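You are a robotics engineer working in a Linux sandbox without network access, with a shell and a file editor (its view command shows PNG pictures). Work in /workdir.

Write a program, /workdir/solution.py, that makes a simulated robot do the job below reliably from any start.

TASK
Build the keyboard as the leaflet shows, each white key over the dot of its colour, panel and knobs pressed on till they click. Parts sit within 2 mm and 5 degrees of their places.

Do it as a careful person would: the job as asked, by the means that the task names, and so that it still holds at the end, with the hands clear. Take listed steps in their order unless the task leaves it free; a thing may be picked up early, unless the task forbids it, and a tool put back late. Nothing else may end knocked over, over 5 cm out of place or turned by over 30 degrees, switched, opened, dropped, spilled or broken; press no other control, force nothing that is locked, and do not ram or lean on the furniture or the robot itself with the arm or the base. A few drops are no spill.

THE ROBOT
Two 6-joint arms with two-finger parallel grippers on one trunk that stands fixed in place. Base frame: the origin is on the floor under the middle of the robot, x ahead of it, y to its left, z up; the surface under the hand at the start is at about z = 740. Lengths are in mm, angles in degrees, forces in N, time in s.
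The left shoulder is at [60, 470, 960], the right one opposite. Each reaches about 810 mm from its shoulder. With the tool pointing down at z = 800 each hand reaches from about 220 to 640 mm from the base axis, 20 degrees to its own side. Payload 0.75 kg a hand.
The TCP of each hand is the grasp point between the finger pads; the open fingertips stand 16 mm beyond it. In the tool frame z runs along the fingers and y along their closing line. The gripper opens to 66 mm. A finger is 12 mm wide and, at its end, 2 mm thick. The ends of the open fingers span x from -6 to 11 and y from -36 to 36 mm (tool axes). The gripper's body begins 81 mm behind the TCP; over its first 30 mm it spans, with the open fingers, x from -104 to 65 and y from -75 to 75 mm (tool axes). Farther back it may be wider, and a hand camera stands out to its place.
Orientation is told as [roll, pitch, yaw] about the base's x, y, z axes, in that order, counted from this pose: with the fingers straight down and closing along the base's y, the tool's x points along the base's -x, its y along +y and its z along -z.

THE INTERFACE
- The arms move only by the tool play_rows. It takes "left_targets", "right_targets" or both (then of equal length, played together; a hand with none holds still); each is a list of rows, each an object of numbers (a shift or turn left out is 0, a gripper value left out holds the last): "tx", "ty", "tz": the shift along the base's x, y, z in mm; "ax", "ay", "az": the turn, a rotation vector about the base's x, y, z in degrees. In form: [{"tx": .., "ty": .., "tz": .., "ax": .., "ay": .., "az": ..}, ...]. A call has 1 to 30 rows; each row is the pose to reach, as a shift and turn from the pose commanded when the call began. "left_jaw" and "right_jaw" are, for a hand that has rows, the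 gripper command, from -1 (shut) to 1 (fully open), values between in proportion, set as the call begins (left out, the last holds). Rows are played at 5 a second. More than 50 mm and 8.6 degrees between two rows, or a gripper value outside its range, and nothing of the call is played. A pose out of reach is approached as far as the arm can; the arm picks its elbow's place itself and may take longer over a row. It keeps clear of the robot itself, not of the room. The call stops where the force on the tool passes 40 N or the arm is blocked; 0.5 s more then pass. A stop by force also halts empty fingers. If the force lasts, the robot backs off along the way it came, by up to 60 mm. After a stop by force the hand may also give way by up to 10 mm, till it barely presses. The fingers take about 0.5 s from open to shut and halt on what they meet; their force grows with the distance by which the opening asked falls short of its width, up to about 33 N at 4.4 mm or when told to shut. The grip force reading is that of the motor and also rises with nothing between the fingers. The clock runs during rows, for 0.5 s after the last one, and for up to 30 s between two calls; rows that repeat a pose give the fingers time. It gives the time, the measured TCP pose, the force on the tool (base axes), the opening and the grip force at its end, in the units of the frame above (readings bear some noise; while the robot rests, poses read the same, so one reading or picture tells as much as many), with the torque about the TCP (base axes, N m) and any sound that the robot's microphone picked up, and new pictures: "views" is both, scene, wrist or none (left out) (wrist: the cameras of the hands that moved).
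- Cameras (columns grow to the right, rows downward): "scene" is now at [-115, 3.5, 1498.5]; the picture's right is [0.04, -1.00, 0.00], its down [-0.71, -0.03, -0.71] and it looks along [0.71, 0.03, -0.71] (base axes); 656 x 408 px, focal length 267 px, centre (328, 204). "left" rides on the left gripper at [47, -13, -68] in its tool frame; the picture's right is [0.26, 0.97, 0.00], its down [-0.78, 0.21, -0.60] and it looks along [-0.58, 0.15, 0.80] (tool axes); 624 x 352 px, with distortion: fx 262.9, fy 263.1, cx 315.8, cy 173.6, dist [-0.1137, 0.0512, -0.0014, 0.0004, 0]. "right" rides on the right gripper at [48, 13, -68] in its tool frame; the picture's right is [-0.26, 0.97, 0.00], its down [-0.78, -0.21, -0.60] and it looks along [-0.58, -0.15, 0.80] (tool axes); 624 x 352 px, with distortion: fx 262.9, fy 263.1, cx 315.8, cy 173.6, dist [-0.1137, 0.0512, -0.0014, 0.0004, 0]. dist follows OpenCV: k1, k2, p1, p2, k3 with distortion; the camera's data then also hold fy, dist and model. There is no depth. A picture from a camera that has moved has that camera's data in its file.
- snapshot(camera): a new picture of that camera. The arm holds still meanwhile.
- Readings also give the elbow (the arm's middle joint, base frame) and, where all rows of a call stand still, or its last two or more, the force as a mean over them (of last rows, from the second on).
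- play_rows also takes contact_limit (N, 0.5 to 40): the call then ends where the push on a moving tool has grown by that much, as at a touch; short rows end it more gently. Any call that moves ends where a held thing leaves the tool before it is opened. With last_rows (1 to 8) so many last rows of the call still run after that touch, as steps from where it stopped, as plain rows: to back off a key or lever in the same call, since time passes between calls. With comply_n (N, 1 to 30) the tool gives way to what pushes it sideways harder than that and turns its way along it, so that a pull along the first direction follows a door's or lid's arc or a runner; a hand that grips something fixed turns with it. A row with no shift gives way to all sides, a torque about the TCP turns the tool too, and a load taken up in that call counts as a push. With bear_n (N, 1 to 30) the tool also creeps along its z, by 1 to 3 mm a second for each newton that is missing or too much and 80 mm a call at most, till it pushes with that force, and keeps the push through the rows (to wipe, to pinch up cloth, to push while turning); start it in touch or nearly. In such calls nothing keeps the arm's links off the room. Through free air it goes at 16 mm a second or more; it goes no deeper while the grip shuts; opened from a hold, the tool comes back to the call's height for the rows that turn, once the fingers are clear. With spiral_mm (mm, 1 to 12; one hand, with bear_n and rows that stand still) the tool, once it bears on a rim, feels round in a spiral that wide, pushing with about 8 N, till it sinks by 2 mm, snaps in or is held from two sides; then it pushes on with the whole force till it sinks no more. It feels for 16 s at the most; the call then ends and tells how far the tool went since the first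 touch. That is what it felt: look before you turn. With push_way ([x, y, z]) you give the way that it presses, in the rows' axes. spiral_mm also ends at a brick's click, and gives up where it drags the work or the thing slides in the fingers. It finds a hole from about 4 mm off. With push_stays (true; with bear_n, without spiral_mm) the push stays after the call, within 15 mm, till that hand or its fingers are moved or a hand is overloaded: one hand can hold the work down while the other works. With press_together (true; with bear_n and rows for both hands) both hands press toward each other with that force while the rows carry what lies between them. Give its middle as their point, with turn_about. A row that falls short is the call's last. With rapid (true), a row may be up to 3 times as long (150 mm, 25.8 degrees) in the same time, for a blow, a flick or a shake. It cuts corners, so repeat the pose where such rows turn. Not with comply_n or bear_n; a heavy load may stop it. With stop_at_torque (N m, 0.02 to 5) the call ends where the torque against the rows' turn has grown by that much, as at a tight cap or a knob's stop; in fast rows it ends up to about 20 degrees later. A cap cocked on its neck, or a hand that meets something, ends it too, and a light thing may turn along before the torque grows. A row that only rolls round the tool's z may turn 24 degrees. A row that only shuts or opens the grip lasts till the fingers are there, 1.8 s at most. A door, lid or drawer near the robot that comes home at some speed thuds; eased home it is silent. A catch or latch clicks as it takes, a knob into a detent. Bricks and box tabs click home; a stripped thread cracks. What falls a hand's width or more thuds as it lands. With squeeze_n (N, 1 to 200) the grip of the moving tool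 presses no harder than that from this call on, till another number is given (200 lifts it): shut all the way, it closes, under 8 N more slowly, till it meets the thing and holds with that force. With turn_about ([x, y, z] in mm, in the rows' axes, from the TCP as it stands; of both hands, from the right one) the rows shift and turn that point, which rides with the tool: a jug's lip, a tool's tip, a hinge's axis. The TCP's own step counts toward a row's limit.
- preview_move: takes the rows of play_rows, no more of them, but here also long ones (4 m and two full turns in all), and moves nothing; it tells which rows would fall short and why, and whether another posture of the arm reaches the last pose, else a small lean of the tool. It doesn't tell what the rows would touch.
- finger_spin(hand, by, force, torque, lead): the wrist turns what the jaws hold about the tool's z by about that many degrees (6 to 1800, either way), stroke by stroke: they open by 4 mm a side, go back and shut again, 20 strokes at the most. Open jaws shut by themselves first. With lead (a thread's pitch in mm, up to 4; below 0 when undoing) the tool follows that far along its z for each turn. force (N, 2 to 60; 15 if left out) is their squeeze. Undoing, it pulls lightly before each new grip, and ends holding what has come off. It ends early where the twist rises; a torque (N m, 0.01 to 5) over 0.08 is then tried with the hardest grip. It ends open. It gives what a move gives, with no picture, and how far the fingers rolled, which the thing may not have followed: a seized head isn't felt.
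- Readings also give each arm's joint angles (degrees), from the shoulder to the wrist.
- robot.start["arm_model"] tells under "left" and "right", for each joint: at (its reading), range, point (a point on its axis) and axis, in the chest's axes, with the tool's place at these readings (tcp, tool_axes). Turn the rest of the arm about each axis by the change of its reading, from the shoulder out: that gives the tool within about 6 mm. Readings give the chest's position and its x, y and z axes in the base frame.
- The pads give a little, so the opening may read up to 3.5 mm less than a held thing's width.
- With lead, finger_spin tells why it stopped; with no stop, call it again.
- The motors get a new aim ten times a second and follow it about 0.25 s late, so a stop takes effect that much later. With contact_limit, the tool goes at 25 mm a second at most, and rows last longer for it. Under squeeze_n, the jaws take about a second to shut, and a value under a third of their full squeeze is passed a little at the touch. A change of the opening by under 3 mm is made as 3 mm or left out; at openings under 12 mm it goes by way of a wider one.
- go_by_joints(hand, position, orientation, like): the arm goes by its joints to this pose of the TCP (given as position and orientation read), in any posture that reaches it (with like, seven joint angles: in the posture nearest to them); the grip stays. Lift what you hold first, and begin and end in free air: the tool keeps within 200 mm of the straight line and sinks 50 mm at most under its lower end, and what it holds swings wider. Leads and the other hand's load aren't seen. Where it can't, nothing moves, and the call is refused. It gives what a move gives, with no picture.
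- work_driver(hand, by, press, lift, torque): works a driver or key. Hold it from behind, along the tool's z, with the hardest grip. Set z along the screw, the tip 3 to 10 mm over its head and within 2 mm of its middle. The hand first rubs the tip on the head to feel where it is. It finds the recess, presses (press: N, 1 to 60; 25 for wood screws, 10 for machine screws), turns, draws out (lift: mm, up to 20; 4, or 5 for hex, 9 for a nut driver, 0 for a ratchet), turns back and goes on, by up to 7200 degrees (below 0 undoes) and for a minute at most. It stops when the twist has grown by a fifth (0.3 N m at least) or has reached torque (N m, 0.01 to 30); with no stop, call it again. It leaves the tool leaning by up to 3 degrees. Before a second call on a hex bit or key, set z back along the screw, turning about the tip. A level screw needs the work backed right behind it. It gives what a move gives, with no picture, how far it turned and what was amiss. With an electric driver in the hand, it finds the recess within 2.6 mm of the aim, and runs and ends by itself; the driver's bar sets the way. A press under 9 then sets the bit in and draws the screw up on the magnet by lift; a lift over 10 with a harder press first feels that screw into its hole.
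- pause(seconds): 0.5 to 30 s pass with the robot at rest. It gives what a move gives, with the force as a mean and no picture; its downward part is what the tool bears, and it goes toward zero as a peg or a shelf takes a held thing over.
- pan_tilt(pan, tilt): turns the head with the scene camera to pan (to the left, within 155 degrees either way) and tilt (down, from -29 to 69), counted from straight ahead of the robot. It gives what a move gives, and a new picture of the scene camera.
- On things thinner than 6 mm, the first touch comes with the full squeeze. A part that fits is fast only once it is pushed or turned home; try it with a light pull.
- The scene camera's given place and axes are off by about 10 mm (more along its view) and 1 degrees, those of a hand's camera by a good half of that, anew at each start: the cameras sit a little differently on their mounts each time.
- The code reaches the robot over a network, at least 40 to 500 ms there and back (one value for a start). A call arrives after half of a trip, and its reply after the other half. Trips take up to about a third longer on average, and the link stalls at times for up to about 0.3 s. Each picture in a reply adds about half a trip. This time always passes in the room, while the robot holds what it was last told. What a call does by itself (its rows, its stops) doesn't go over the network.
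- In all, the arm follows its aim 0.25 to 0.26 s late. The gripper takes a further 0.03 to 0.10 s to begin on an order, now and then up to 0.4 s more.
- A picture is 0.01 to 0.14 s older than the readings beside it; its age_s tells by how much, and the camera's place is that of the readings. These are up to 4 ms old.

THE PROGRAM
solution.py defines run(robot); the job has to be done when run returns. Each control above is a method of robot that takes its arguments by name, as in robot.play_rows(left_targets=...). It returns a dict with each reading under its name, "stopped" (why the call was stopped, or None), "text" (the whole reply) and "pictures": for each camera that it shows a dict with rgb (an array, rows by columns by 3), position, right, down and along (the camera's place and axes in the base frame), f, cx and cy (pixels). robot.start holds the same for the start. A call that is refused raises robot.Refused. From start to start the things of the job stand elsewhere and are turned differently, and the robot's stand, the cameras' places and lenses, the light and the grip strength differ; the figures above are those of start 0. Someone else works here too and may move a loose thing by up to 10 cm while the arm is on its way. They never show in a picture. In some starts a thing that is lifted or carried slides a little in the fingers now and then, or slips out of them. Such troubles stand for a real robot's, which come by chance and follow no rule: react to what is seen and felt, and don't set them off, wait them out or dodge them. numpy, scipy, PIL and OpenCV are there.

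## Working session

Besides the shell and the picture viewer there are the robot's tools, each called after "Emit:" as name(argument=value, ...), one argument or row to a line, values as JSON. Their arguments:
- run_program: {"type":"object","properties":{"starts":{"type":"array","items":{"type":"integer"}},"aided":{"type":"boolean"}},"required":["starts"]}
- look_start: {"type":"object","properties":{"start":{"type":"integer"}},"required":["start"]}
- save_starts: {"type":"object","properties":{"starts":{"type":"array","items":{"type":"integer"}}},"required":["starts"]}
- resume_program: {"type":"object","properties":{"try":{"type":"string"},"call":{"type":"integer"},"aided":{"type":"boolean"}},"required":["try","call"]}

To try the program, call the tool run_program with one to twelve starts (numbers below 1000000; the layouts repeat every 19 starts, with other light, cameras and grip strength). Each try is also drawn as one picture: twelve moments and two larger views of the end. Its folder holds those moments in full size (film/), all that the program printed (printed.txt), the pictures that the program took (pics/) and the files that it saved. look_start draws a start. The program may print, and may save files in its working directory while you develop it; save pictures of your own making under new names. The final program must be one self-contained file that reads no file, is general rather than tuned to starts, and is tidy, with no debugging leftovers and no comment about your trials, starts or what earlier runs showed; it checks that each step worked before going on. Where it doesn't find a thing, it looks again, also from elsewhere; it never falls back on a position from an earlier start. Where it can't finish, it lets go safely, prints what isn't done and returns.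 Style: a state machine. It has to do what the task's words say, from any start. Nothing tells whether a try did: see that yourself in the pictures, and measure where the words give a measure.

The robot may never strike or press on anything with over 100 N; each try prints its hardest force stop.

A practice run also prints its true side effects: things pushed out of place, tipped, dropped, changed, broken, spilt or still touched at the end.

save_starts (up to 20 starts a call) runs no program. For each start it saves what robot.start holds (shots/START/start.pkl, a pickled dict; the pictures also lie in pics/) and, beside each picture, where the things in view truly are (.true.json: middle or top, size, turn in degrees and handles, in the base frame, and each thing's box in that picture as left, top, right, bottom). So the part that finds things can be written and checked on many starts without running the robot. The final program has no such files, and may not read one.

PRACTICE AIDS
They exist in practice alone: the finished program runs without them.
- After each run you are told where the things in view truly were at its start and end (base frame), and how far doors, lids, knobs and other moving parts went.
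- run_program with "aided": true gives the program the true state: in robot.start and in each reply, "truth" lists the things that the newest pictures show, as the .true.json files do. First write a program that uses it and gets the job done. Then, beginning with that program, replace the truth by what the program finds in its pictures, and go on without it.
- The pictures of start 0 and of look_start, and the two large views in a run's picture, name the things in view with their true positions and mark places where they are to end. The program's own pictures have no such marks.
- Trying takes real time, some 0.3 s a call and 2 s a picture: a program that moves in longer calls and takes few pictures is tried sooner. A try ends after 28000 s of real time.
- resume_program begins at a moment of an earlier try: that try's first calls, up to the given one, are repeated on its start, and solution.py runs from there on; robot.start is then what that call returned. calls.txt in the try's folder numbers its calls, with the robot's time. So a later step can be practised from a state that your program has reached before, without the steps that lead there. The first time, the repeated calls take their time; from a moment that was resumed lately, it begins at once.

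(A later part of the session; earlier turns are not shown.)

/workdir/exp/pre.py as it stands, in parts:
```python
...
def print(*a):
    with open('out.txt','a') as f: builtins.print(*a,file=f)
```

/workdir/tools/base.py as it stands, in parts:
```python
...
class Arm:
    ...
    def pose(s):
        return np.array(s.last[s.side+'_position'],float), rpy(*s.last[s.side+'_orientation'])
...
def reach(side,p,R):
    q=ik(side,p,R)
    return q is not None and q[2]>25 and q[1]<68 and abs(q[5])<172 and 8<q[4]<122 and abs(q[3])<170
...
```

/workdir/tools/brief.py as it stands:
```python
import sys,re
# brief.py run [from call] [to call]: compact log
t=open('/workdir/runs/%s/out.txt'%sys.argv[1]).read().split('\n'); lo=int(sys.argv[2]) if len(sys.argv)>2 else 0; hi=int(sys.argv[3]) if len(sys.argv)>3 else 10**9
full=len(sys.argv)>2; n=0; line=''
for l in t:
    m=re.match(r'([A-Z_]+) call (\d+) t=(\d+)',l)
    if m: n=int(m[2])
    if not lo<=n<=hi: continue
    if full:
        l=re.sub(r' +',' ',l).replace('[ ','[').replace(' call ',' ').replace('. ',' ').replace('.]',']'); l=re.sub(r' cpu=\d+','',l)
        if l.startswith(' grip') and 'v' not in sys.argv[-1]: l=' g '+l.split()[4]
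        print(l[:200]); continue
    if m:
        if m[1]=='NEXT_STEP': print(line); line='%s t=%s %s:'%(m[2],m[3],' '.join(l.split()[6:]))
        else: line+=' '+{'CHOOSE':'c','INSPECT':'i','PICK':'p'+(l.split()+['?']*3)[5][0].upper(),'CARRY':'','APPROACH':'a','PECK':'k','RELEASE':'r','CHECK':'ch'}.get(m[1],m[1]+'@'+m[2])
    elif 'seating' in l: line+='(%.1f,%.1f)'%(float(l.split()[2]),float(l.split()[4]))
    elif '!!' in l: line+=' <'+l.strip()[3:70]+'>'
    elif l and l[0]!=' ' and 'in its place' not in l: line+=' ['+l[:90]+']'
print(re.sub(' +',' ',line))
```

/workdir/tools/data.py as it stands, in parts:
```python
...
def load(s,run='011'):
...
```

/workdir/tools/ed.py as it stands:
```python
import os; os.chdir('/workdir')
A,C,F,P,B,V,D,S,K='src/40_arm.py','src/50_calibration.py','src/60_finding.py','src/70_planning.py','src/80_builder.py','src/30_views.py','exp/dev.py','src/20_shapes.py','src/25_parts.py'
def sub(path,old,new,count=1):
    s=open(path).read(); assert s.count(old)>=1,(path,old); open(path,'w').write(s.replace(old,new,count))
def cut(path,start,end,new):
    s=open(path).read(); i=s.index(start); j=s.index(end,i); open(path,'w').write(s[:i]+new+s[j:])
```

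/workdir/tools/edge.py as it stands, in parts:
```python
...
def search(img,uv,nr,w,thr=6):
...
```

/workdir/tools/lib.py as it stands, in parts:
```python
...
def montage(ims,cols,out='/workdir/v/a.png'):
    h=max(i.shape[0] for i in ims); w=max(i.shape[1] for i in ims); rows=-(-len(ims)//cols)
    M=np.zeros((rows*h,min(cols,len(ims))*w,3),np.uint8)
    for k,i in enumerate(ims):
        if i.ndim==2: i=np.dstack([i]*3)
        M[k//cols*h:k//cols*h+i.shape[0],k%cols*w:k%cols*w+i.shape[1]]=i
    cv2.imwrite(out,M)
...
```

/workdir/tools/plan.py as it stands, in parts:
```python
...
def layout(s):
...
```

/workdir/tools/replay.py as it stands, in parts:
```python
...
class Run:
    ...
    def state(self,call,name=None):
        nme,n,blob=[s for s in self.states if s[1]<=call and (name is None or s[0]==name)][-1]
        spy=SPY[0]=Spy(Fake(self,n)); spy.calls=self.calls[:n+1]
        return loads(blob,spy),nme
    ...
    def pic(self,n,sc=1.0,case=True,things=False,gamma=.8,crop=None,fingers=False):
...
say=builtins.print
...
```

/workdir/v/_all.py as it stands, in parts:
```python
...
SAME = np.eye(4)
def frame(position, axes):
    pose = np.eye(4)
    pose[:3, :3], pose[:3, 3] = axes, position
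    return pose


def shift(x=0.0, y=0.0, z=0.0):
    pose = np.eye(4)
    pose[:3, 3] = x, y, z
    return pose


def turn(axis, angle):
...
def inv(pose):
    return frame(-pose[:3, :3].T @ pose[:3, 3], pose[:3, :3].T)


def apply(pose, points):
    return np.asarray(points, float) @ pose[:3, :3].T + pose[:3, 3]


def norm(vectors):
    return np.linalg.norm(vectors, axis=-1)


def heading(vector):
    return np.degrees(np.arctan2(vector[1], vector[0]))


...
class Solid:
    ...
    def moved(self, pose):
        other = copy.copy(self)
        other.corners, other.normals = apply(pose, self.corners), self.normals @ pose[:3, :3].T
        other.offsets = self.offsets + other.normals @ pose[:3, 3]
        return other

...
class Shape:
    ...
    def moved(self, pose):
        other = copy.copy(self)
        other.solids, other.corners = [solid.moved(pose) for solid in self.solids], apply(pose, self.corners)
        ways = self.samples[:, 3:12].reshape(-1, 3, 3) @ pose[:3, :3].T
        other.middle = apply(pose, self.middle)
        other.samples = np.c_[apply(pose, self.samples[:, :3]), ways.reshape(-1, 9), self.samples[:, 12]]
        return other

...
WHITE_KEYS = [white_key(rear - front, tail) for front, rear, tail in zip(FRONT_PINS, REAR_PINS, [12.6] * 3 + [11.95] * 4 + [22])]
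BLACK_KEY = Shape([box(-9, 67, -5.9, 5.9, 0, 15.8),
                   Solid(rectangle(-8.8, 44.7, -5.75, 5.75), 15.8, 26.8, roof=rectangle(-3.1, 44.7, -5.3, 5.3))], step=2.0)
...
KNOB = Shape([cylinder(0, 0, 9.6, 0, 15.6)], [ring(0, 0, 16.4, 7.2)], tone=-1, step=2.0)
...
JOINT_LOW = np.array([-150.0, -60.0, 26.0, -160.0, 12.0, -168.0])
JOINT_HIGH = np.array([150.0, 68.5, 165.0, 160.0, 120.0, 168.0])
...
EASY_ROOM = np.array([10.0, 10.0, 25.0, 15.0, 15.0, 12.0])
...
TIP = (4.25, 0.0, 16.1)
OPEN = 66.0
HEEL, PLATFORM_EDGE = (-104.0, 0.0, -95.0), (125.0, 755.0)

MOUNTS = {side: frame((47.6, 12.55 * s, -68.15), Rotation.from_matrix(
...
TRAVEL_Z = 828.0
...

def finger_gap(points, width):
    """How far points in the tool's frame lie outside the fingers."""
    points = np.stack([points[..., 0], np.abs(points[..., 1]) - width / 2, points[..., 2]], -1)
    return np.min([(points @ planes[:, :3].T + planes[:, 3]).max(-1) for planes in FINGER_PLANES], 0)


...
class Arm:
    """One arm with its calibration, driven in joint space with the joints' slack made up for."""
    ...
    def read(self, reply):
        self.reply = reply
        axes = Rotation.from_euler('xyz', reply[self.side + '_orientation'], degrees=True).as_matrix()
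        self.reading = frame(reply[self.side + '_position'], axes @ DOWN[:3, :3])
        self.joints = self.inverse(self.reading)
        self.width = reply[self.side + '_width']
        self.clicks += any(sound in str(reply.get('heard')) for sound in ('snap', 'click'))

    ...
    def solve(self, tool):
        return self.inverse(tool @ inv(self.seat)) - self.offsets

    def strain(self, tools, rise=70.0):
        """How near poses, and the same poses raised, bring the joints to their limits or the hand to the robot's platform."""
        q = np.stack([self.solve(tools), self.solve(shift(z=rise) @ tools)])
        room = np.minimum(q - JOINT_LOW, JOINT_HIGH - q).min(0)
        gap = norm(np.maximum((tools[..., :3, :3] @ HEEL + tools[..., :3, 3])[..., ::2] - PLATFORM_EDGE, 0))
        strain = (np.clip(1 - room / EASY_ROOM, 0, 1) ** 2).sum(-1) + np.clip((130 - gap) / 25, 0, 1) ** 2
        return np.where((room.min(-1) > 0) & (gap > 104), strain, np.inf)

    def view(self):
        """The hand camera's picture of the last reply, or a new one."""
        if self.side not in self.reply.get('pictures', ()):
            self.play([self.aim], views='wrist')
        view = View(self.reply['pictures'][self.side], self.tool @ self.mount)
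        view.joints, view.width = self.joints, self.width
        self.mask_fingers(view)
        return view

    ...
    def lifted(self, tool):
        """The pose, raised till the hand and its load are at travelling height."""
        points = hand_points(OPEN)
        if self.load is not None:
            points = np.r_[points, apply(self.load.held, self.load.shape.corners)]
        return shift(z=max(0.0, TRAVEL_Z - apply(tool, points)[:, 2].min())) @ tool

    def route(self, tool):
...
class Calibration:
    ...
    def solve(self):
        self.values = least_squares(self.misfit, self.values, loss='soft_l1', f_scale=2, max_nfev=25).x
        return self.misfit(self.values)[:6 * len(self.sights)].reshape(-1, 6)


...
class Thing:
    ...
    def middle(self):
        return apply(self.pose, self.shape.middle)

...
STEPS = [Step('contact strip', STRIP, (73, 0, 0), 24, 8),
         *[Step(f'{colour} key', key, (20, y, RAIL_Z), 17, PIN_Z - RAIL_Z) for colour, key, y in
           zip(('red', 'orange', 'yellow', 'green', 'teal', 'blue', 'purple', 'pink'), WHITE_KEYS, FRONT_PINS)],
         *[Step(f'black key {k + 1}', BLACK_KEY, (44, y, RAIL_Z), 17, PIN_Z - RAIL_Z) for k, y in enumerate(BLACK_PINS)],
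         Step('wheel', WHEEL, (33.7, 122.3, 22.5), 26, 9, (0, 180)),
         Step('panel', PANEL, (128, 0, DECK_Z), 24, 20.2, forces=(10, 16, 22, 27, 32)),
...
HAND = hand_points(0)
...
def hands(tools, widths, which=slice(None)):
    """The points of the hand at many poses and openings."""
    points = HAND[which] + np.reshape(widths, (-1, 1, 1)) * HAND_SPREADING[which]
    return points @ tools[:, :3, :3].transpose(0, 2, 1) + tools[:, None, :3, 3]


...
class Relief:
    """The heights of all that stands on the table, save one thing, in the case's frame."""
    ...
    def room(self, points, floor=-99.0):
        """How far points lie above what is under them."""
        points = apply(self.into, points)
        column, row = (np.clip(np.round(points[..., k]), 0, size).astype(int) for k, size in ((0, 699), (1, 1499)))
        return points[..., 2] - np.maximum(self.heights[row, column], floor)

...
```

```bash
cd /workdir/tools; cat > body3.py <<'E'
from replay import *
import re
T,free,bad=pickle.load(open('/workdir/v/body.pkl','rb'))
ex=[]
for d in ('017_start0','021_start120','021_start122','021_start132'):
    L=pickle.load(open('/workdir/runs/%s/log.pkl'%d,'rb')); t=open('/workdir/runs/%s/out.txt'%d).read()
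    for m in re.finditer(r'!! (\d+) (\w+) hand out of reach.*?row (\d+) \((.*)\)',t):
        n,side,row=int(m[1]),m[2],int(m[3]); r0=L['calls'][n-1][2]; a=Arm(type('R',(),dict(start=r0)),side); A0=a.aim
        r=L['calls'][n][1][side+'_targets'][row-1]; s=float(re.search(r'by ([\d.]+)',m[4])[1])
        ex.append(shift(z=s*.7)@frame(A0[:3,3]+[r['tx'],r['ty'],r['tz']],Rotation.from_rotvec([r['ax'],r['ay'],r['az']],degrees=True).as_matrix()@A0[:3,:3]))
ex=np.array(ex)
def gap(T,pts,rad,edge):
    d=(T[:,:3,:3]@pts.T+T[:,:3,3:])[:,::2].transpose(0,2,1)-edge; return norm(np.maximum(d,0))-rad
def mk(p): return np.array([(p[0],p[1],p[2]),(p[0],-p[1],p[2]),(p[3],p[4],p[5]),(p[3],-p[4],p[5]),(p[6],0,p[7]),(0,0,p[8])]),np.array([p[9],p[9],p[10],p[10],p[11],p[12]]),p[13:15]
p0=np.array([0,35,-5,0,30,-73,-93,-114,-190,39,70,47,65,152,828.])
keep=np.abs(np.abs(T[:,1,3])-400)>45
r=least_squares(lambda p:np.r_[gap(T[keep],*mk(p)).min(1),gap(ex,*mk(p)).min(1),(p-p0)*.1,np.minimum(gap(free[::5],*mk(p)).min(1),0)],p0,loss='soft_l1',f_scale=4); say(np.round(r.x))
G=gap(T,*mk(r.x)); say(np.round(np.percentile(G.min(1)[keep],[0,2,10,50,90,98,100])),np.round(G.min(1)[~keep])); E=gap(ex,*mk(r.x)); say(np.round(E.min(1)),E.argmin(1))
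# poses reached in real runs
al=[]
for d in glob.glob('/workdir/runs/019_*')+glob.glob('/workdir/runs/021_*'):
    L=pickle.load(open(d+'/log.pkl','rb')); al+=[v[3] for v in L['views']]
g=gap(np.array(al),*mk(r.x)).min(1); say(len(g),np.round(np.sort(g)[:60]))
E
python3 body3.py; cd ..; python3 tools/brief.py 021_start125 | grep "black key"; python3 tools/brief.py 021_start117 | grep "black key"
```

```text
[   3.   34.   -5.    1.   30.  -71.  -92. -113. -203.   34.   62.   43.   67.  157.  830.]
[-17. -10.  -5.  -0.   6.   8.  18.] [-2. -0. -2. -1.  5. 10. 16. 28.  2.  5.  8.  5. -4.  0. -4. 25.  4.  0. -2. 11. 36. 37. 12.  4. -5. -4. 28.  9.  6. 26. -3. -1. 16.  1. -1.  0. 26.  7. 24.  6. 47. -5. -2. -0.  4.  9.  5.  7.]
[  1.   3. -17. -16.  -1.   4.   1.   2.   2.  11.   6.   4.   4.   4.   4.   3.   5.   5.   3.   4.   4. -13. -10. -10.  -7.  -6.  -8.  -8.  -9.   2.   0.   3.   1.  -4.  13.  -4.  -5.  -6.  -5.
  -7.  -5.  -8.  10.  10.  12.   8.] [4 4 4 4 4 4 4 4 4 5 5 5 5 5 5 5 5 5 5 5 5 5 5 5 5 5 5 5 5 3 3 3 3 1 5 5 5 5 5 5 5 5 5 5 5 5]
2728 [ 7. 10. 13. 14. 18. 20. 20. 20. 20. 24. 25. 26. 26. 27. 28. 28. 29. 29. 30. 30. 30. 31. 31. 32. 32. 33. 33. 34. 34. 35. 35. 35. 35. 35. 35. 35. 36. 36. 38. 38. 38. 38. 39. 40. 40. 40. 41. 41. 41.
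 41. 42. 42. 43. 43. 43. 44. 44. 44. 44. 45.]
293 t=822 black key 1: c i pR c i c i pL  a k(1.1,8.5)(0.9,6.1) r ch(1.8,3.8)(1.8,3.8)(0.5,0.0)(0.5,0.0) DONE@322
322 t=917 black key 2: c i pL  STAGE@330 c i pR  DROP@345 LOST@347 FIND@347 c i pL  STAGE@356 c i pR  a k(1.2,10.9) k(3.6,19.7) k(3.9,19.4) k(1.4,10.2)(1.7,7.4) r ch(0.7,11.2)(0.7,11.2)(1.0,0.2)(1.0,0.2) DONE@395
395 t=1114 black key 3: c i pL  STAGE@403 c i pR  a k(0.8,7.3)(1.2,5.6) r ch(1.5,0.4)(1.5,0.4) DONE@424
424 t=1196 black key 4: c i c i c i c FIND@431 c FIND@432 RUMMAGE@432(95.4,18.9) c i pR  DROP@445 LOST@447 FIND@447 c FIND@448 RUMMAGE@448(32.4,17.7) c i pR  a k(0.7,7.2)(1.4,4.7) r ch(1.7,-0.6)(1.7,-0.6) DONE@467
467 t=1365 black key 5: c FIND@467 c FIND@468 c FIND@469 c FIND@470 c FIND@471 c FIND@473 c FIND@475 c FIND@476 c FIND@477 c FIND@478 c FIND@479 c FIND@480 c FIND@481 c FIND@482 c FIND@483 c FIND@484 c GIVE_UP@486 [not done: black key 5, wheel, panel, knob 1, knob 2, knob 3]
316 t=916 black key 1: c i pL c i c i c i c i pL  a k(0.8,7.0)(1.0,2.8) r ch(0.8,3.3)(0.8,3.3) DONE@352
352 t=1057 black key 2: c i pL  a k(0.7,8.8)(0.9,3.4) r ch(0.5,1.0)(0.5,1.0) DONE@368
368 t=1094 black key 3: c i pL  STAGE@376 c i pR  DROP@390 LOST@392 FIND@392 c i pL  STAGE@401 c i pR  a k(0.4,8.3)(0.5,1.4) r ch(0.5,9.6)(0.5,9.6)(1.5,3.7)(1.5,3.7)(1.2,3.3)(1.2,3.3) MEND@424(2.8,1.1) RUMMAGE@424(164.3,1.7) c i RUMMAGE@431(1.7,1.3) ch(1.7,4.3)(1.7,4.3) DONE@436
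436 t=1326 black key 4: c FIND@436 c FIND@437 c FIND@438 c FIND@440 c i pL  HAND_OVER@449  STAGE@460 c i pR  a k(1.0,9.1)(1.5,5.6) r ch(2.2,9.5)(2.2,9.5)(0.9,1.8)(0.9,1.8) DONE@484
484 t=1476 black key 5: c FIND@484 c FIND@485 c FIND@486 c FIND@487 c FIND@489 c FIND@491 c FIND@492 c FIND@493 c FIND@494 c FIND@495 c FIND@496 c FIND@497 c FIND@498 c FIND@499 c FIND@501 c FIND@502 c GIVE_UP@503 [not done: black key 5, wheel, panel, knob 1, knob 2, knob 3]
```

```bash
cd /workdir; python3 - <<'E'
import sys; sys.path.insert(0,'tools')
from ed import *
sub(A,"HEEL, PLATFORM_EDGE = (-104.0, 0.0, -95.0), (125.0, 755.0)\n","""# Balls round the hand and wrist (middle, radius) that the robot keeps off its platform's front edge (x, z).
BALLS = np.array([(3, 34, -5, 34), (3, -34, -5, 34), (1, 30, -71, 62), (1, -30, -71, 62), (-92, 0, -113, 43), (0, 0, -203, 67)])
PLATFORM_EDGE = np.array([[157.0], [830.0]])
""")
sub(A,"def finger_gap(","""def platform_gap(tools):
    beyond = np.maximum(tools[..., 0:3:2, :3] @ BALLS[:, :3].T + tools[..., 0:3:2, 3:] - PLATFORM_EDGE, 0)
    return (np.hypot(beyond[..., 0, :], beyond[..., 1, :]) - BALLS[:, 3]).min(-1)


def finger_gap(""")
cut(A,"        room = np.minimum(q - JOINT_LOW","    def view(self):","""        room, gap = np.minimum(q - JOINT_LOW, JOINT_HIGH - q).min(0), platform_gap(tools)
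        strain = (np.clip(1 - room / EASY_ROOM, 0, 1) ** 2).sum(-1) + np.clip((45 - gap) / 25, 0, None) ** 2
        return np.where((room.min(-1) > 0) & (gap > 14), strain, np.inf)

""")
sub(A,"""        return shift(z=max(0.0, TRAVEL_Z - apply(tool, points)[:, 2].min())) @ tool
""","""        tool = shift(z=max(0.0, TRAVEL_Z - apply(tool, points)[:, 2].min())) @ tool
        while platform_gap(tool) < 14:
            tool = shift(z=4) @ tool
        return tool
""")
sub(A,'"""The pose, raised till the hand and its load are at travelling height."""','"""The pose, raised till the hand and its load are at travelling height and clear of the platform."""')
E
python3 tools/brief.py 021_start125 293 306;  python3 tools/brief.py 021_start117 316 330; python3 tools/brief.py 019_start96 | grep "black key"; ls runs | grep 019
```

```text
DONE 293 t=822 right pink key
pink key is in its place
NEXT_STEP 293 t=822 right black key 1
CHOOSE 293 t=822 right black key 1
 -> right black [179 44 -10 -0 -0 91] cost 48.9 fit inf site [1.4 0.0 24.8] lean 37 open 25
INSPECT 293 t=822 right black key 1
 observe 295 right gone: [] new: []
 measure 295 296 True [0.73 0.68] black [0.6 -0.6 -0.5 0.3 -0.1 -0.3] at [181.2 44.3 -10.7 -0.4 -0.4 91.3]
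 -> right black [181 44 -11 -0 -0 91] cost 50.1 fit inf site [6.9 0.0 24.3] lean 40 open 47
PICK 296 t=842 right black key 1
 sink 299 drop 11.0 lag 1.6 miss [1.61 1.41 1.57] [-0.1 -0.2 -0.1] q [35 68 38 22 40 -19] F [-5.1, -3.4, 2.6]
 g 0.0
 g 47.2
CHOOSE 302 t=854 right black key 1
 -> left black [181 44 -11 -0 -0 91] cost 49.3 fit inf site [40.4 0.0 23.2] lean 45 open 47
INSPECT 303 t=861 left black key 1
 observe 304 left gone: ['black'] new: [('black', 0.99)]
CHOOSE 304 t=867 left black key 1
 -> left black [68 232 -10 1 -1 -2] cost 0.5 fit 0.3 site [28.0 0.0 22.1] lean 39 open 24
INSPECT 304 t=867 left black key 1
 observe 306 left gone: [] new: []
 measure 306 307 True [0.83 0.64] black [0.1 0.3 -0.3 0.5 0.5 0.1] at [67.4 232.3 -10.5 0.1 -0.0 -2.1]
 -> left black [67 232 -11 0 -0 -2] cost 0.5 fit 0.3 site [28.0 0.0 22.1] lean 38 open 24

DONE 316 t=916 right pink key
pink key is in its place
NEXT_STEP 316 t=916 right black key 1
CHOOSE 316 t=916 right black key 1
 -> left black [174 80 -9 -1 -0 58] cost 47.3 fit inf site [40.8 0.0 22.9] lean 50 open 40
INSPECT 317 t=922 left black key 1
 observe 318 left gone: [] new: []
 measure 318 320 True [0.83 0.82] black [-0.7 -0.3 -1.0 0.2 0.3 -0.2] at [173.2 78.1 -10.3 -0.3 -0.1 57.9]
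 -> left black [173 78 -10 -0 -0 58] cost 47.6 fit inf site [40.8 0.0 22.9] lean 49 open 40
PICK 320 t=937 left black key 1
 sink 323 drop 11.0 lag 6.8 miss [2.46 -0.34 6.82] [-0.8 -0.3 -0.3] q [29 67 43 51 35 -105] F [-4.8, 3.2, 5.0]
 g 0.0
 g 39.4
CHOOSE 326 t=949 left black key 1
 -> right black [173 78 -10 -0 -0 58] cost 47.8 fit inf site [8.0 0.0 24.8] lean 40 open 31
INSPECT 327 t=955 right black key 1
 observe 329 right gone: ['black'] new: [('black', 0.78)]
 measure 329 330 False [0.57 0.34] black [0.0 0.0 0.0 0.0 0.0 0.0] at [173.2 78.1 -10.3 -0.3 -0.1 57.9]
 observe 330 right gone: [] new: []
CHOOSE 330 t=971 right black key 1
 -> right black [173 78 -10 -0 -0 58] cost 47.8 fit inf site [8.0 0.0 24.8] lean 40 open 31
INSPECT 330 t=971 right black key 1
 observe 331 right gone: [] new: []
 measure 331 332 False [0.48 0.23] black [0.0 0.0 0.0 0.0 0.0 0.0] at [173.2 78.1 -10.3 -0.3 -0.1 57.9]
 observe 332 right gone: [] new: []

214 t=662 black key 1: c i pL  STAGE@224 c i pL  a k(0.9,7.9) r ch(2.7,8.1)(2.7,8.1) DONE@246
246 t=756 black key 2: c i pL  a k(2.6,11.2) k(5.1,21.3) k(0.3,7.4) r ch(1.0,9.8)(1.0,9.8)(0.3,0.7)(0.3,0.7) DONE@272
272 t=816 black key 3: c i pL  a k(0.7,7.2) r ch(1.9,6.3)(1.9,6.3)(1.9,1.1)(1.9,1.1) DONE@291
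291 t=867 black key 4: c i pL  STAGE@298 c i pR  a k(0.7,8.3) r ch(1.4,8.7)(1.4,8.7)(1.1,0.8)(1.1,0.8) DONE@322
322 t=951 black key 5: c i pL  STAGE@330 c i pR  a k(1.6,12.5) k(3.1,18.8) k(0.5,9.1) r ch(1.8,1.7)(1.8,1.7) DONE@359
019_start100
019_start101
019_start103
019_start104
019_start107
019_start108
019_start96
019_start97
```

```bash
cd /workdir/tools; python3 - <<'E'
from replay import *
R=Run('021_start125'); R2=Run('021_start117')
montage([R.pic(295,things=True),R.pic(296,things=True),R.pic(304,things=True),R2.pic(318,things=True),R2.pic(320,things=True),R2.pic(329,things=True)],3)
E
python3 - <<'E'
import os; os.chdir('/workdir/tools')
exec(open('plan.py').read().split("if __name__")[0])
for s in range(19):
    B=layout(s); print(s,np.round(B.case[:2,3]),[(nm,*np.round(apply(inv(B.case),t.middle)[:2]).astype(int).tolist(),round(heading(t.pose[:3,0]))) for t in B.things for nm in ['b' if t.shape is BLACK_KEY else 'w' if t.shape in WHITE_KEYS else 'o'] if t.middle[0]>555 and t.shape is not KNOB and nm!='o'])
E
```

```text
0 [ 393. -133.] [('w', 190, 75, -88)]
1 [443. -33.] [('b', 192, 11, -65), ('b', 151, 392, 10)]
2 [443. -33.] [('b', 127, 328, 101)]
3 [443. -83.] [('b', 186, 104, 58), ('b', 118, 336, -86), ('b', 132, 441, -106)]
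4 [ 443. -133.] [('b', 189, -13, -48)]
5 [ 443. -133.] []
6 [ 393. -133.] []
7 [443. -33.] []
8 [393. -33.] []
9 [493. -83.] [('b', 102, 186, 178), ('b', 84, 242, -169), ('b', 94, 274, -1), ('b', 94, 317, 2), ('b', 67, 412, 87)]
10 [ 493. -133.] [('b', 94, 188, 2), ('b', 94, 231, -2), ('b', 94, 274, -1), ('b', 77, 341, -154)]
11 [443. -83.] [('b', 177, 73, 91)]
12 [443. -83.] []
13 [ 443. -183.] []
14 [443. -33.] [('w', 155, 405, 177)]
15 [443. -33.] [('b', 127, 439, 176)]
16 [443. -33.] []
17 [443. -83.] [('b', 164, 412, -171), ('w', 235, -265, 92)]
18 [393. -33.] []
```

View /workdir/v/a.png

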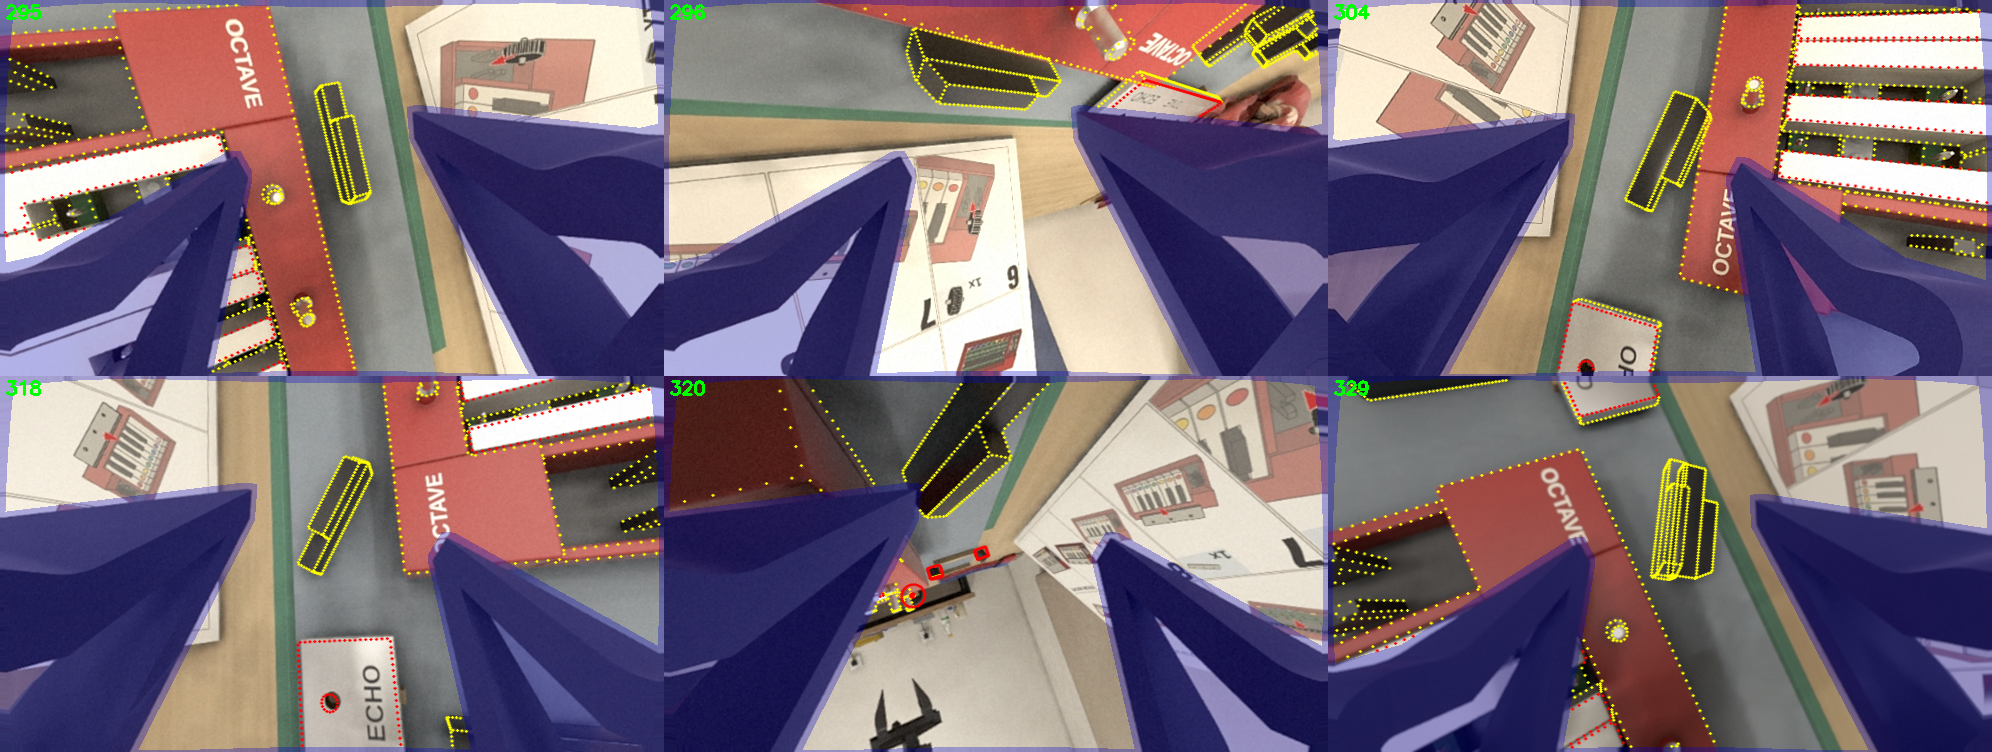

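```bash
cd /workdir/tools; python3 - <<'E'
from replay import *
s=pickle.load(open('/workdir/shots/0/start.pkl','rb'))
for j in s['arm_model']['right']['joints'] if 'joints' in s['arm_model']['right'] else s['arm_model']['right']: say(j)
for d,n in (('021_start125',299),('021_start117',323)):
    R=Run(d); b,nm_=R.state(n-2,'pick'); a=b.arm; say(d,a.side,'offsets',a.offsets)
    g=b.grip; P=inv(g['site'])@g['pose']; say('site',g['site'][:3,3],'euler',Rotation.from_matrix(P[:3,:3]).as_euler('XZY',degrees=True),'q',a.solve(b.thing.pose@g['pose']))
    for k in range(n-2,n+2): say(k,R.calls[k][2][a.side+'_joint angles'],R.calls[k][2][a.side+'_contact_force'],R.calls[k][2][a.side+'_position'])
    rel=Relief(b.bench,b.thing); T=b.thing.pose@g['pose']
    for w in (g['opening'],g['width']):
        r=rel.room(hands(T[None],w))[0]; k=np.argsort(r)[:3]; say(w,r[k],HAND[k])
R=Run('019_start96')
for nme,n,blob in R.states:
    if nme=='pick' and 214<n<224:
        b,_=R.state(n,'pick'); g=b.grip; P=inv(g['site'])@g['pose']; say('L1 site',g['site'][:3,3],'euler',Rotation.from_matrix(P[:3,:3]).as_euler('XZY',degrees=True),'q',b.arm.solve(b.thing.pose@g['pose']),b.thing.middle,g['opening'])
E
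```

```text
at
range
point
axis
slides
tcp
tool_axes
021_start125 right offsets [-0.91 -0.21 -0.07  3.33  0.19 -1.99]
site [ 6.86  0.   24.32] euler [ 17.39 -46.25 129.45] q [ 34.54  66.99  39.05  21.85  39.25 -19.27]
297 [34.9, 65.1, 0.0, 39.3, 20.3, 41.2, -17.6] [-11.9, -8.0, 2.8] [610.0, -30.6, 800.8]
298 [34.6, 67.7, 0.0, 37.4, 21.4, 40.2, -18.7] [-11.0, -6.6, 2.4] [614.5, -30.9, 784.8]
299 [34.5, 67.7, 0.0, 37.4, 21.5, 40.0, -18.8] [-5.1, -3.4, 2.6] [615.0, -30.7, 785.2]
300 [34.5, 67.8, 0.0, 36.8, 22.2, 39.8, -19.1] [-6.4, -2.6, 3.4] [617.6, -28.8, 789.9]
47.17215329589236 [0.63 3.51 3.7 ] [[12.27  8.9   0.51]
 [13.06 10.6  -3.42]
 [15.24  3.05 -7.34]]
11.2 [7.65 8.55 9.13] [[ 57.   -26.   -59.  ]
 [ 15.44  15.7  -15.18]
 [ 66.   -26.   -68.  ]]
021_start117 left offsets [ 1.18  0.3  -0.1  -2.31 -1.11 -0.45]
site [40.82  0.   22.87] euler [146.95 -26.15 -25.76] q [  29.45   67.99   42.59   50.61   35.   -104.69]
321 [29.4, 65.3, 0.0, 44.4, 49.7, 35.5, -103.5] [-6.9, 3.8, 2.7] [633.4, 45.8, 804.5]
322 [29.4, 67.4, 0.0, 42.8, 51.1, 34.6, -104.7] [-5.9, 4.0, 5.5] [636.1, 44.2, 792.4]
323 [29.4, 67.5, 0.0, 42.8, 51.1, 34.6, -104.7] [-4.8, 3.2, 5.0] [636.2, 44.1, 792.4]
324 [29.6, 68.0, 0.0, 42.4, 50.4, 34.5, -104.8] [-7.0, 4.5, 3.3] [635.0, 43.1, 787.8]
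39.9913194105569 [1.29 4.08 6.62] [[-13.33 -11.91 -18.66]
 [-14.74 -13.   -22.52]
 [ 57.   -26.   -59.  ]]
11.2 [ 6.62  7.19 11.74] [[ 57.  -26.  -59. ]
 [ 66.  -26.  -68. ]
 [ 57.  -15.6 -59. ]]
L1 site [ 9.72  0.   24.06] euler [ -5.98  20.75 135.11] q [ 36.58  68.13  37.66  19.67  30.73 -15.56] [636.31 -11.48 761.07] 31.00402884461739
```

```bash
cd /workdir/tools; python3 - <<'E'
import pickle,numpy as np,glob
s=pickle.load(open('/workdir/shots/0/start.pkl','rb')); m=s['arm_model']['right']; print(m['range'],m['at'])
mx=[]
for d in glob.glob('/workdir/runs/019_*')+glob.glob('/workdir/runs/021_*'):
    L=pickle.load(open(d+'/log.pkl','rb')); mx.append(max(c[2][k+'_joint angles'][1] for c in L['calls'] if isinstance(c[2],dict) for k in ('left','right') if k+'_joint angles' in c[2]))
print(mx)
E
```

```text
[[-175.0, 175.0], [-104.0, 70.0], [0.0, 0.0], [2.0, 178.0], [-175.0, 175.0], [-105.0, 126.0], [-175.0, 175.0]] [39.83, 4.31, 0.0, 88.31, -0.03, 87.93, 39.82]
[68.5, 66.6, 68.8, 62.4, 67.1, 62.0, 67.5, 64.5, 60.8, 68.3, 58.1, 68.1, 64.1, 63.1]
```

```bash
cd /workdir/tools; cat > far.py <<'E'
exec(open('plan.py').read().split("if __name__")[0])
JOINT_HIGH[1]=69.0
def search(B,t,kind,pull=0,N=1500000):
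    rng=np.random.default_rng(0); rel=Relief(B,t); out=[]
    axes,xs,w,top=(SAME,(0,44),11.2,26.8) if kind=='w' else (SAME,(52,64),11.8,15.8) if kind=='t' else (shift(20)@turn('z',90),(-7,7),50,26.8)
    x,side,lean,yaw,tilt,depth=rng.uniform((xs[0],0,-62,-56,-30,4),(xs[1],360,62,56,30,14),(N,6)).T
    if kind=='l': yaw*=.4; tilt*=.5
    side=side//180*180; pose=np.tile(SAME,(N,1,1)); pose[:,:3,:3]=Rotation.from_euler('XZY',np.c_[tilt,yaw+side,lean+180],degrees=True).as_matrix()
    pose[:,0,3]=x; pose[:,2,3]=top+4.85*np.abs(pose[:,2,0])-depth
    tools=t.pose@axes@pose@shift(*np.negative(TIP)); eff=depth-w/2*np.abs(pose[:,2,1]/pose[:,1,1])
    slant=14*np.abs(pose[:,0,1])+6*np.abs(pose[:,2,1]); op=np.minimum((w+slant)/np.abs(pose[:,1,1])+8,66)
    for a in arms:
        k=np.flatnonzero(np.isfinite(a.strain(tools))&(eff>2))[:40000]
        room=np.concatenate([rel.room(hands(tools[p],op[p])).min(1) for p in np.array_split(k,len(k)//1000+1)]); k,room=k[room>2],room[room>2]
        for lo,hi in ((0,10),(10,20),(20,35),(35,56)):
          for tl in (10,30):
            m=np.flatnonzero((np.abs(yaw[k])>=lo)&(np.abs(yaw[k])<hi)&(np.abs(tilt[k])<tl))
            if len(m):
                j=m[eff[k[m]].argmax()]; i=k[j]; print('   ',kind,a.side,'eff %.1f depth %.1f x %.0f side %.0f lean %.0f yaw %.0f tilt %.0f open %.0f room %.1f n %d'%(eff[i],depth[i],x[i],side[i],lean[i],yaw[i],tilt[i],op[i],room[j],len(m)))
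for s in map(int,sys.argv[1].split(',')):
    B=layout(s); t=max((t for t in B.things if t.shape is BLACK_KEY and abs(t.middle[1])<150),key=lambda t:t.middle[0])
    B.things=[x for x in B.things if x.shape not in WHITE_KEYS]; B.fitted=[st.shape.moved(st.slots[0]) for st in STEPS[:9]]
    if len(sys.argv)>2: B.case=B.case@shift(-float(sys.argv[2]))
    print(s,t.middle)
    for kind in 'wtl': search(B,t,kind,N=600000)
E
python3 far.py 11,3,4,1
```

```text
11 [620. -10. 762.]
    w right eff 2.5 depth 5.6 x 0 side 0 lean -56 yaw -54 tilt 28 open 54 room 4.5 n 2
    l right eff 2.5 depth 5.7 x -5 side 180 lean -42 yaw 9 tilt -7 open 62 room 2.0 n 1
    l right eff 2.5 depth 5.7 x -5 side 180 lean -42 yaw 9 tilt -7 open 62 room 2.0 n 1
    l right eff 4.4 depth 8.6 x -6 side 180 lean -36 yaw 16 tilt -10 open 66 room 2.7 n 13
    l right eff 4.6 depth 9.2 x -5 side 180 lean -37 yaw 16 tilt -10 open 66 room 2.2 n 33
    l right eff 2.8 depth 9.0 x -5 side 180 lean -33 yaw 21 tilt -14 open 66 room 2.2 n 1
3 [629.  21. 762.]
    w left eff 2.4 depth 5.4 x 43 side 180 lean -28 yaw 31 tilt -28 open 36 room 11.3 n 1
    w left eff 5.0 depth 7.4 x 44 side 0 lean 31 yaw 41 tilt -23 open 40 room 2.1 n 2
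    w right eff 2.7 depth 4.9 x 11 side 0 lean -52 yaw -35 tilt 21 open 35 room 3.6 n 1
    t left eff 6.1 depth 8.0 x 62 side 180 lean -32 yaw 50 tilt -18 open 47 room 2.4 n 24
    l left eff 3.2 depth 7.2 x -5 side 180 lean -42 yaw 6 tilt 9 open 61 room 2.5 n 5
    l left eff 4.0 depth 9.4 x -5 side 180 lean -42 yaw 7 tilt 12 open 63 room 2.4 n 11
    l left eff 3.2 depth 8.9 x 3 side 180 lean -40 yaw 13 tilt 13 open 65 room 2.2 n 6
4 [ 632. -146.  762.]
    w right eff 12.1 depth 13.8 x 29 side 180 lean -0 yaw 5 tilt 17 open 23 room 7.7 n 885
    w right eff 12.8 depth 13.8 x 43 side 180 lean 26 yaw 17 tilt 10 open 25 room 2.5 n 35
    w right eff 12.9 depth 14.0 x 38 side 0 lean -22 yaw 14 tilt 12 open 25 room 3.1 n 975
    w right eff 13.5 depth 13.6 x 35 side 0 lean -30 yaw 28 tilt 0 open 28 room 11.0 n 367
    w right eff 13.5 depth 13.6 x 35 side 0 lean -30 yaw 28 tilt 0 open 28 room 11.0 n 1877
    w right eff 13.8 depth 13.9 x 28 side 180 lean 17 yaw 51 tilt 1 open 43 room 12.1 n 1571
    w right eff 13.8 depth 13.9 x 28 side 180 lean 17 yaw 51 tilt 1 open 43 room 12.1 n 3935
    t right eff 7.9 depth 9.5 x 57 side 0 lean -22 yaw 4 tilt 15 open 23 room 2.3 n 723
    t right eff 8.9 depth 9.5 x 62 side 180 lean 30 yaw 18 tilt 6 open 26 room 2.8 n 21
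    t right eff 9.5 depth 10.5 x 56 side 0 lean -24 yaw 15 tilt 10 open 25 room 2.3 n 676
    t right eff 12.8 depth 12.9 x 58 side 180 lean 33 yaw 30 tilt -1 open 30 room 2.3 n 289
    t right eff 12.8 depth 12.9 x 58 side 180 lean 33 yaw 30 tilt -1 open 30 room 2.3 n 1218
    t right eff 13.1 depth 13.1 x 57 side 180 lean 30 yaw 51 tilt -0 open 44 room 2.2 n 1218
    t right eff 13.1 depth 13.1 x 57 side 180 lean 30 yaw 51 tilt -0 open 44 room 2.2 n 2805
    l right eff 9.6 depth 13.4 x 6 side 0 lean -25 yaw -6 tilt 9 open 61 room 3.0 n 148
    l right eff 9.6 depth 13.4 x 6 side 0 lean -25 yaw -6 tilt 9 open 61 room 3.0 n 305
    l right eff 12.2 depth 13.1 x 3 side 0 lean -19 yaw -20 tilt 2 open 66 room 5.0 n 383
    l right eff 12.2 depth 13.1 x 3 side 0 lean -19 yaw -20 tilt 2 open 66 room 5.0 n 597
    l right eff 11.6 depth 12.8 x 6 side 0 lean -19 yaw -22 tilt -3 open 66 room 4.1 n 172
    l right eff 11.6 depth 12.8 x 6 side 0 lean -19 yaw -22 tilt -3 open 66 room 4.1 n 267
1 [635. -22. 762.]
    w left eff 3.8 depth 4.9 x 2 side 0 lean -50 yaw 41 tilt -11 open 37 room 2.3 n 4
    t right eff 3.5 depth 6.2 x 63 side 180 lean -28 yaw -33 tilt 24 open 36 room 2.2 n 2
    l right eff 4.5 depth 6.3 x 0 side 0 lean -42 yaw 1 tilt 4 open 59 room 2.1 n 35
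    l right eff 4.5 depth 6.3 x 0 side 0 lean -42 yaw 1 tilt 4 open 59 room 2.1 n 56
    l right eff 2.3 depth 5.1 x -7 side 0 lean -44 yaw -12 tilt 6 open 63 room 2.6 n 1
    l right eff 3.1 depth 7.7 x -7 side 0 lean -42 yaw -11 tilt 10 open 64 room 3.7 n 6
```

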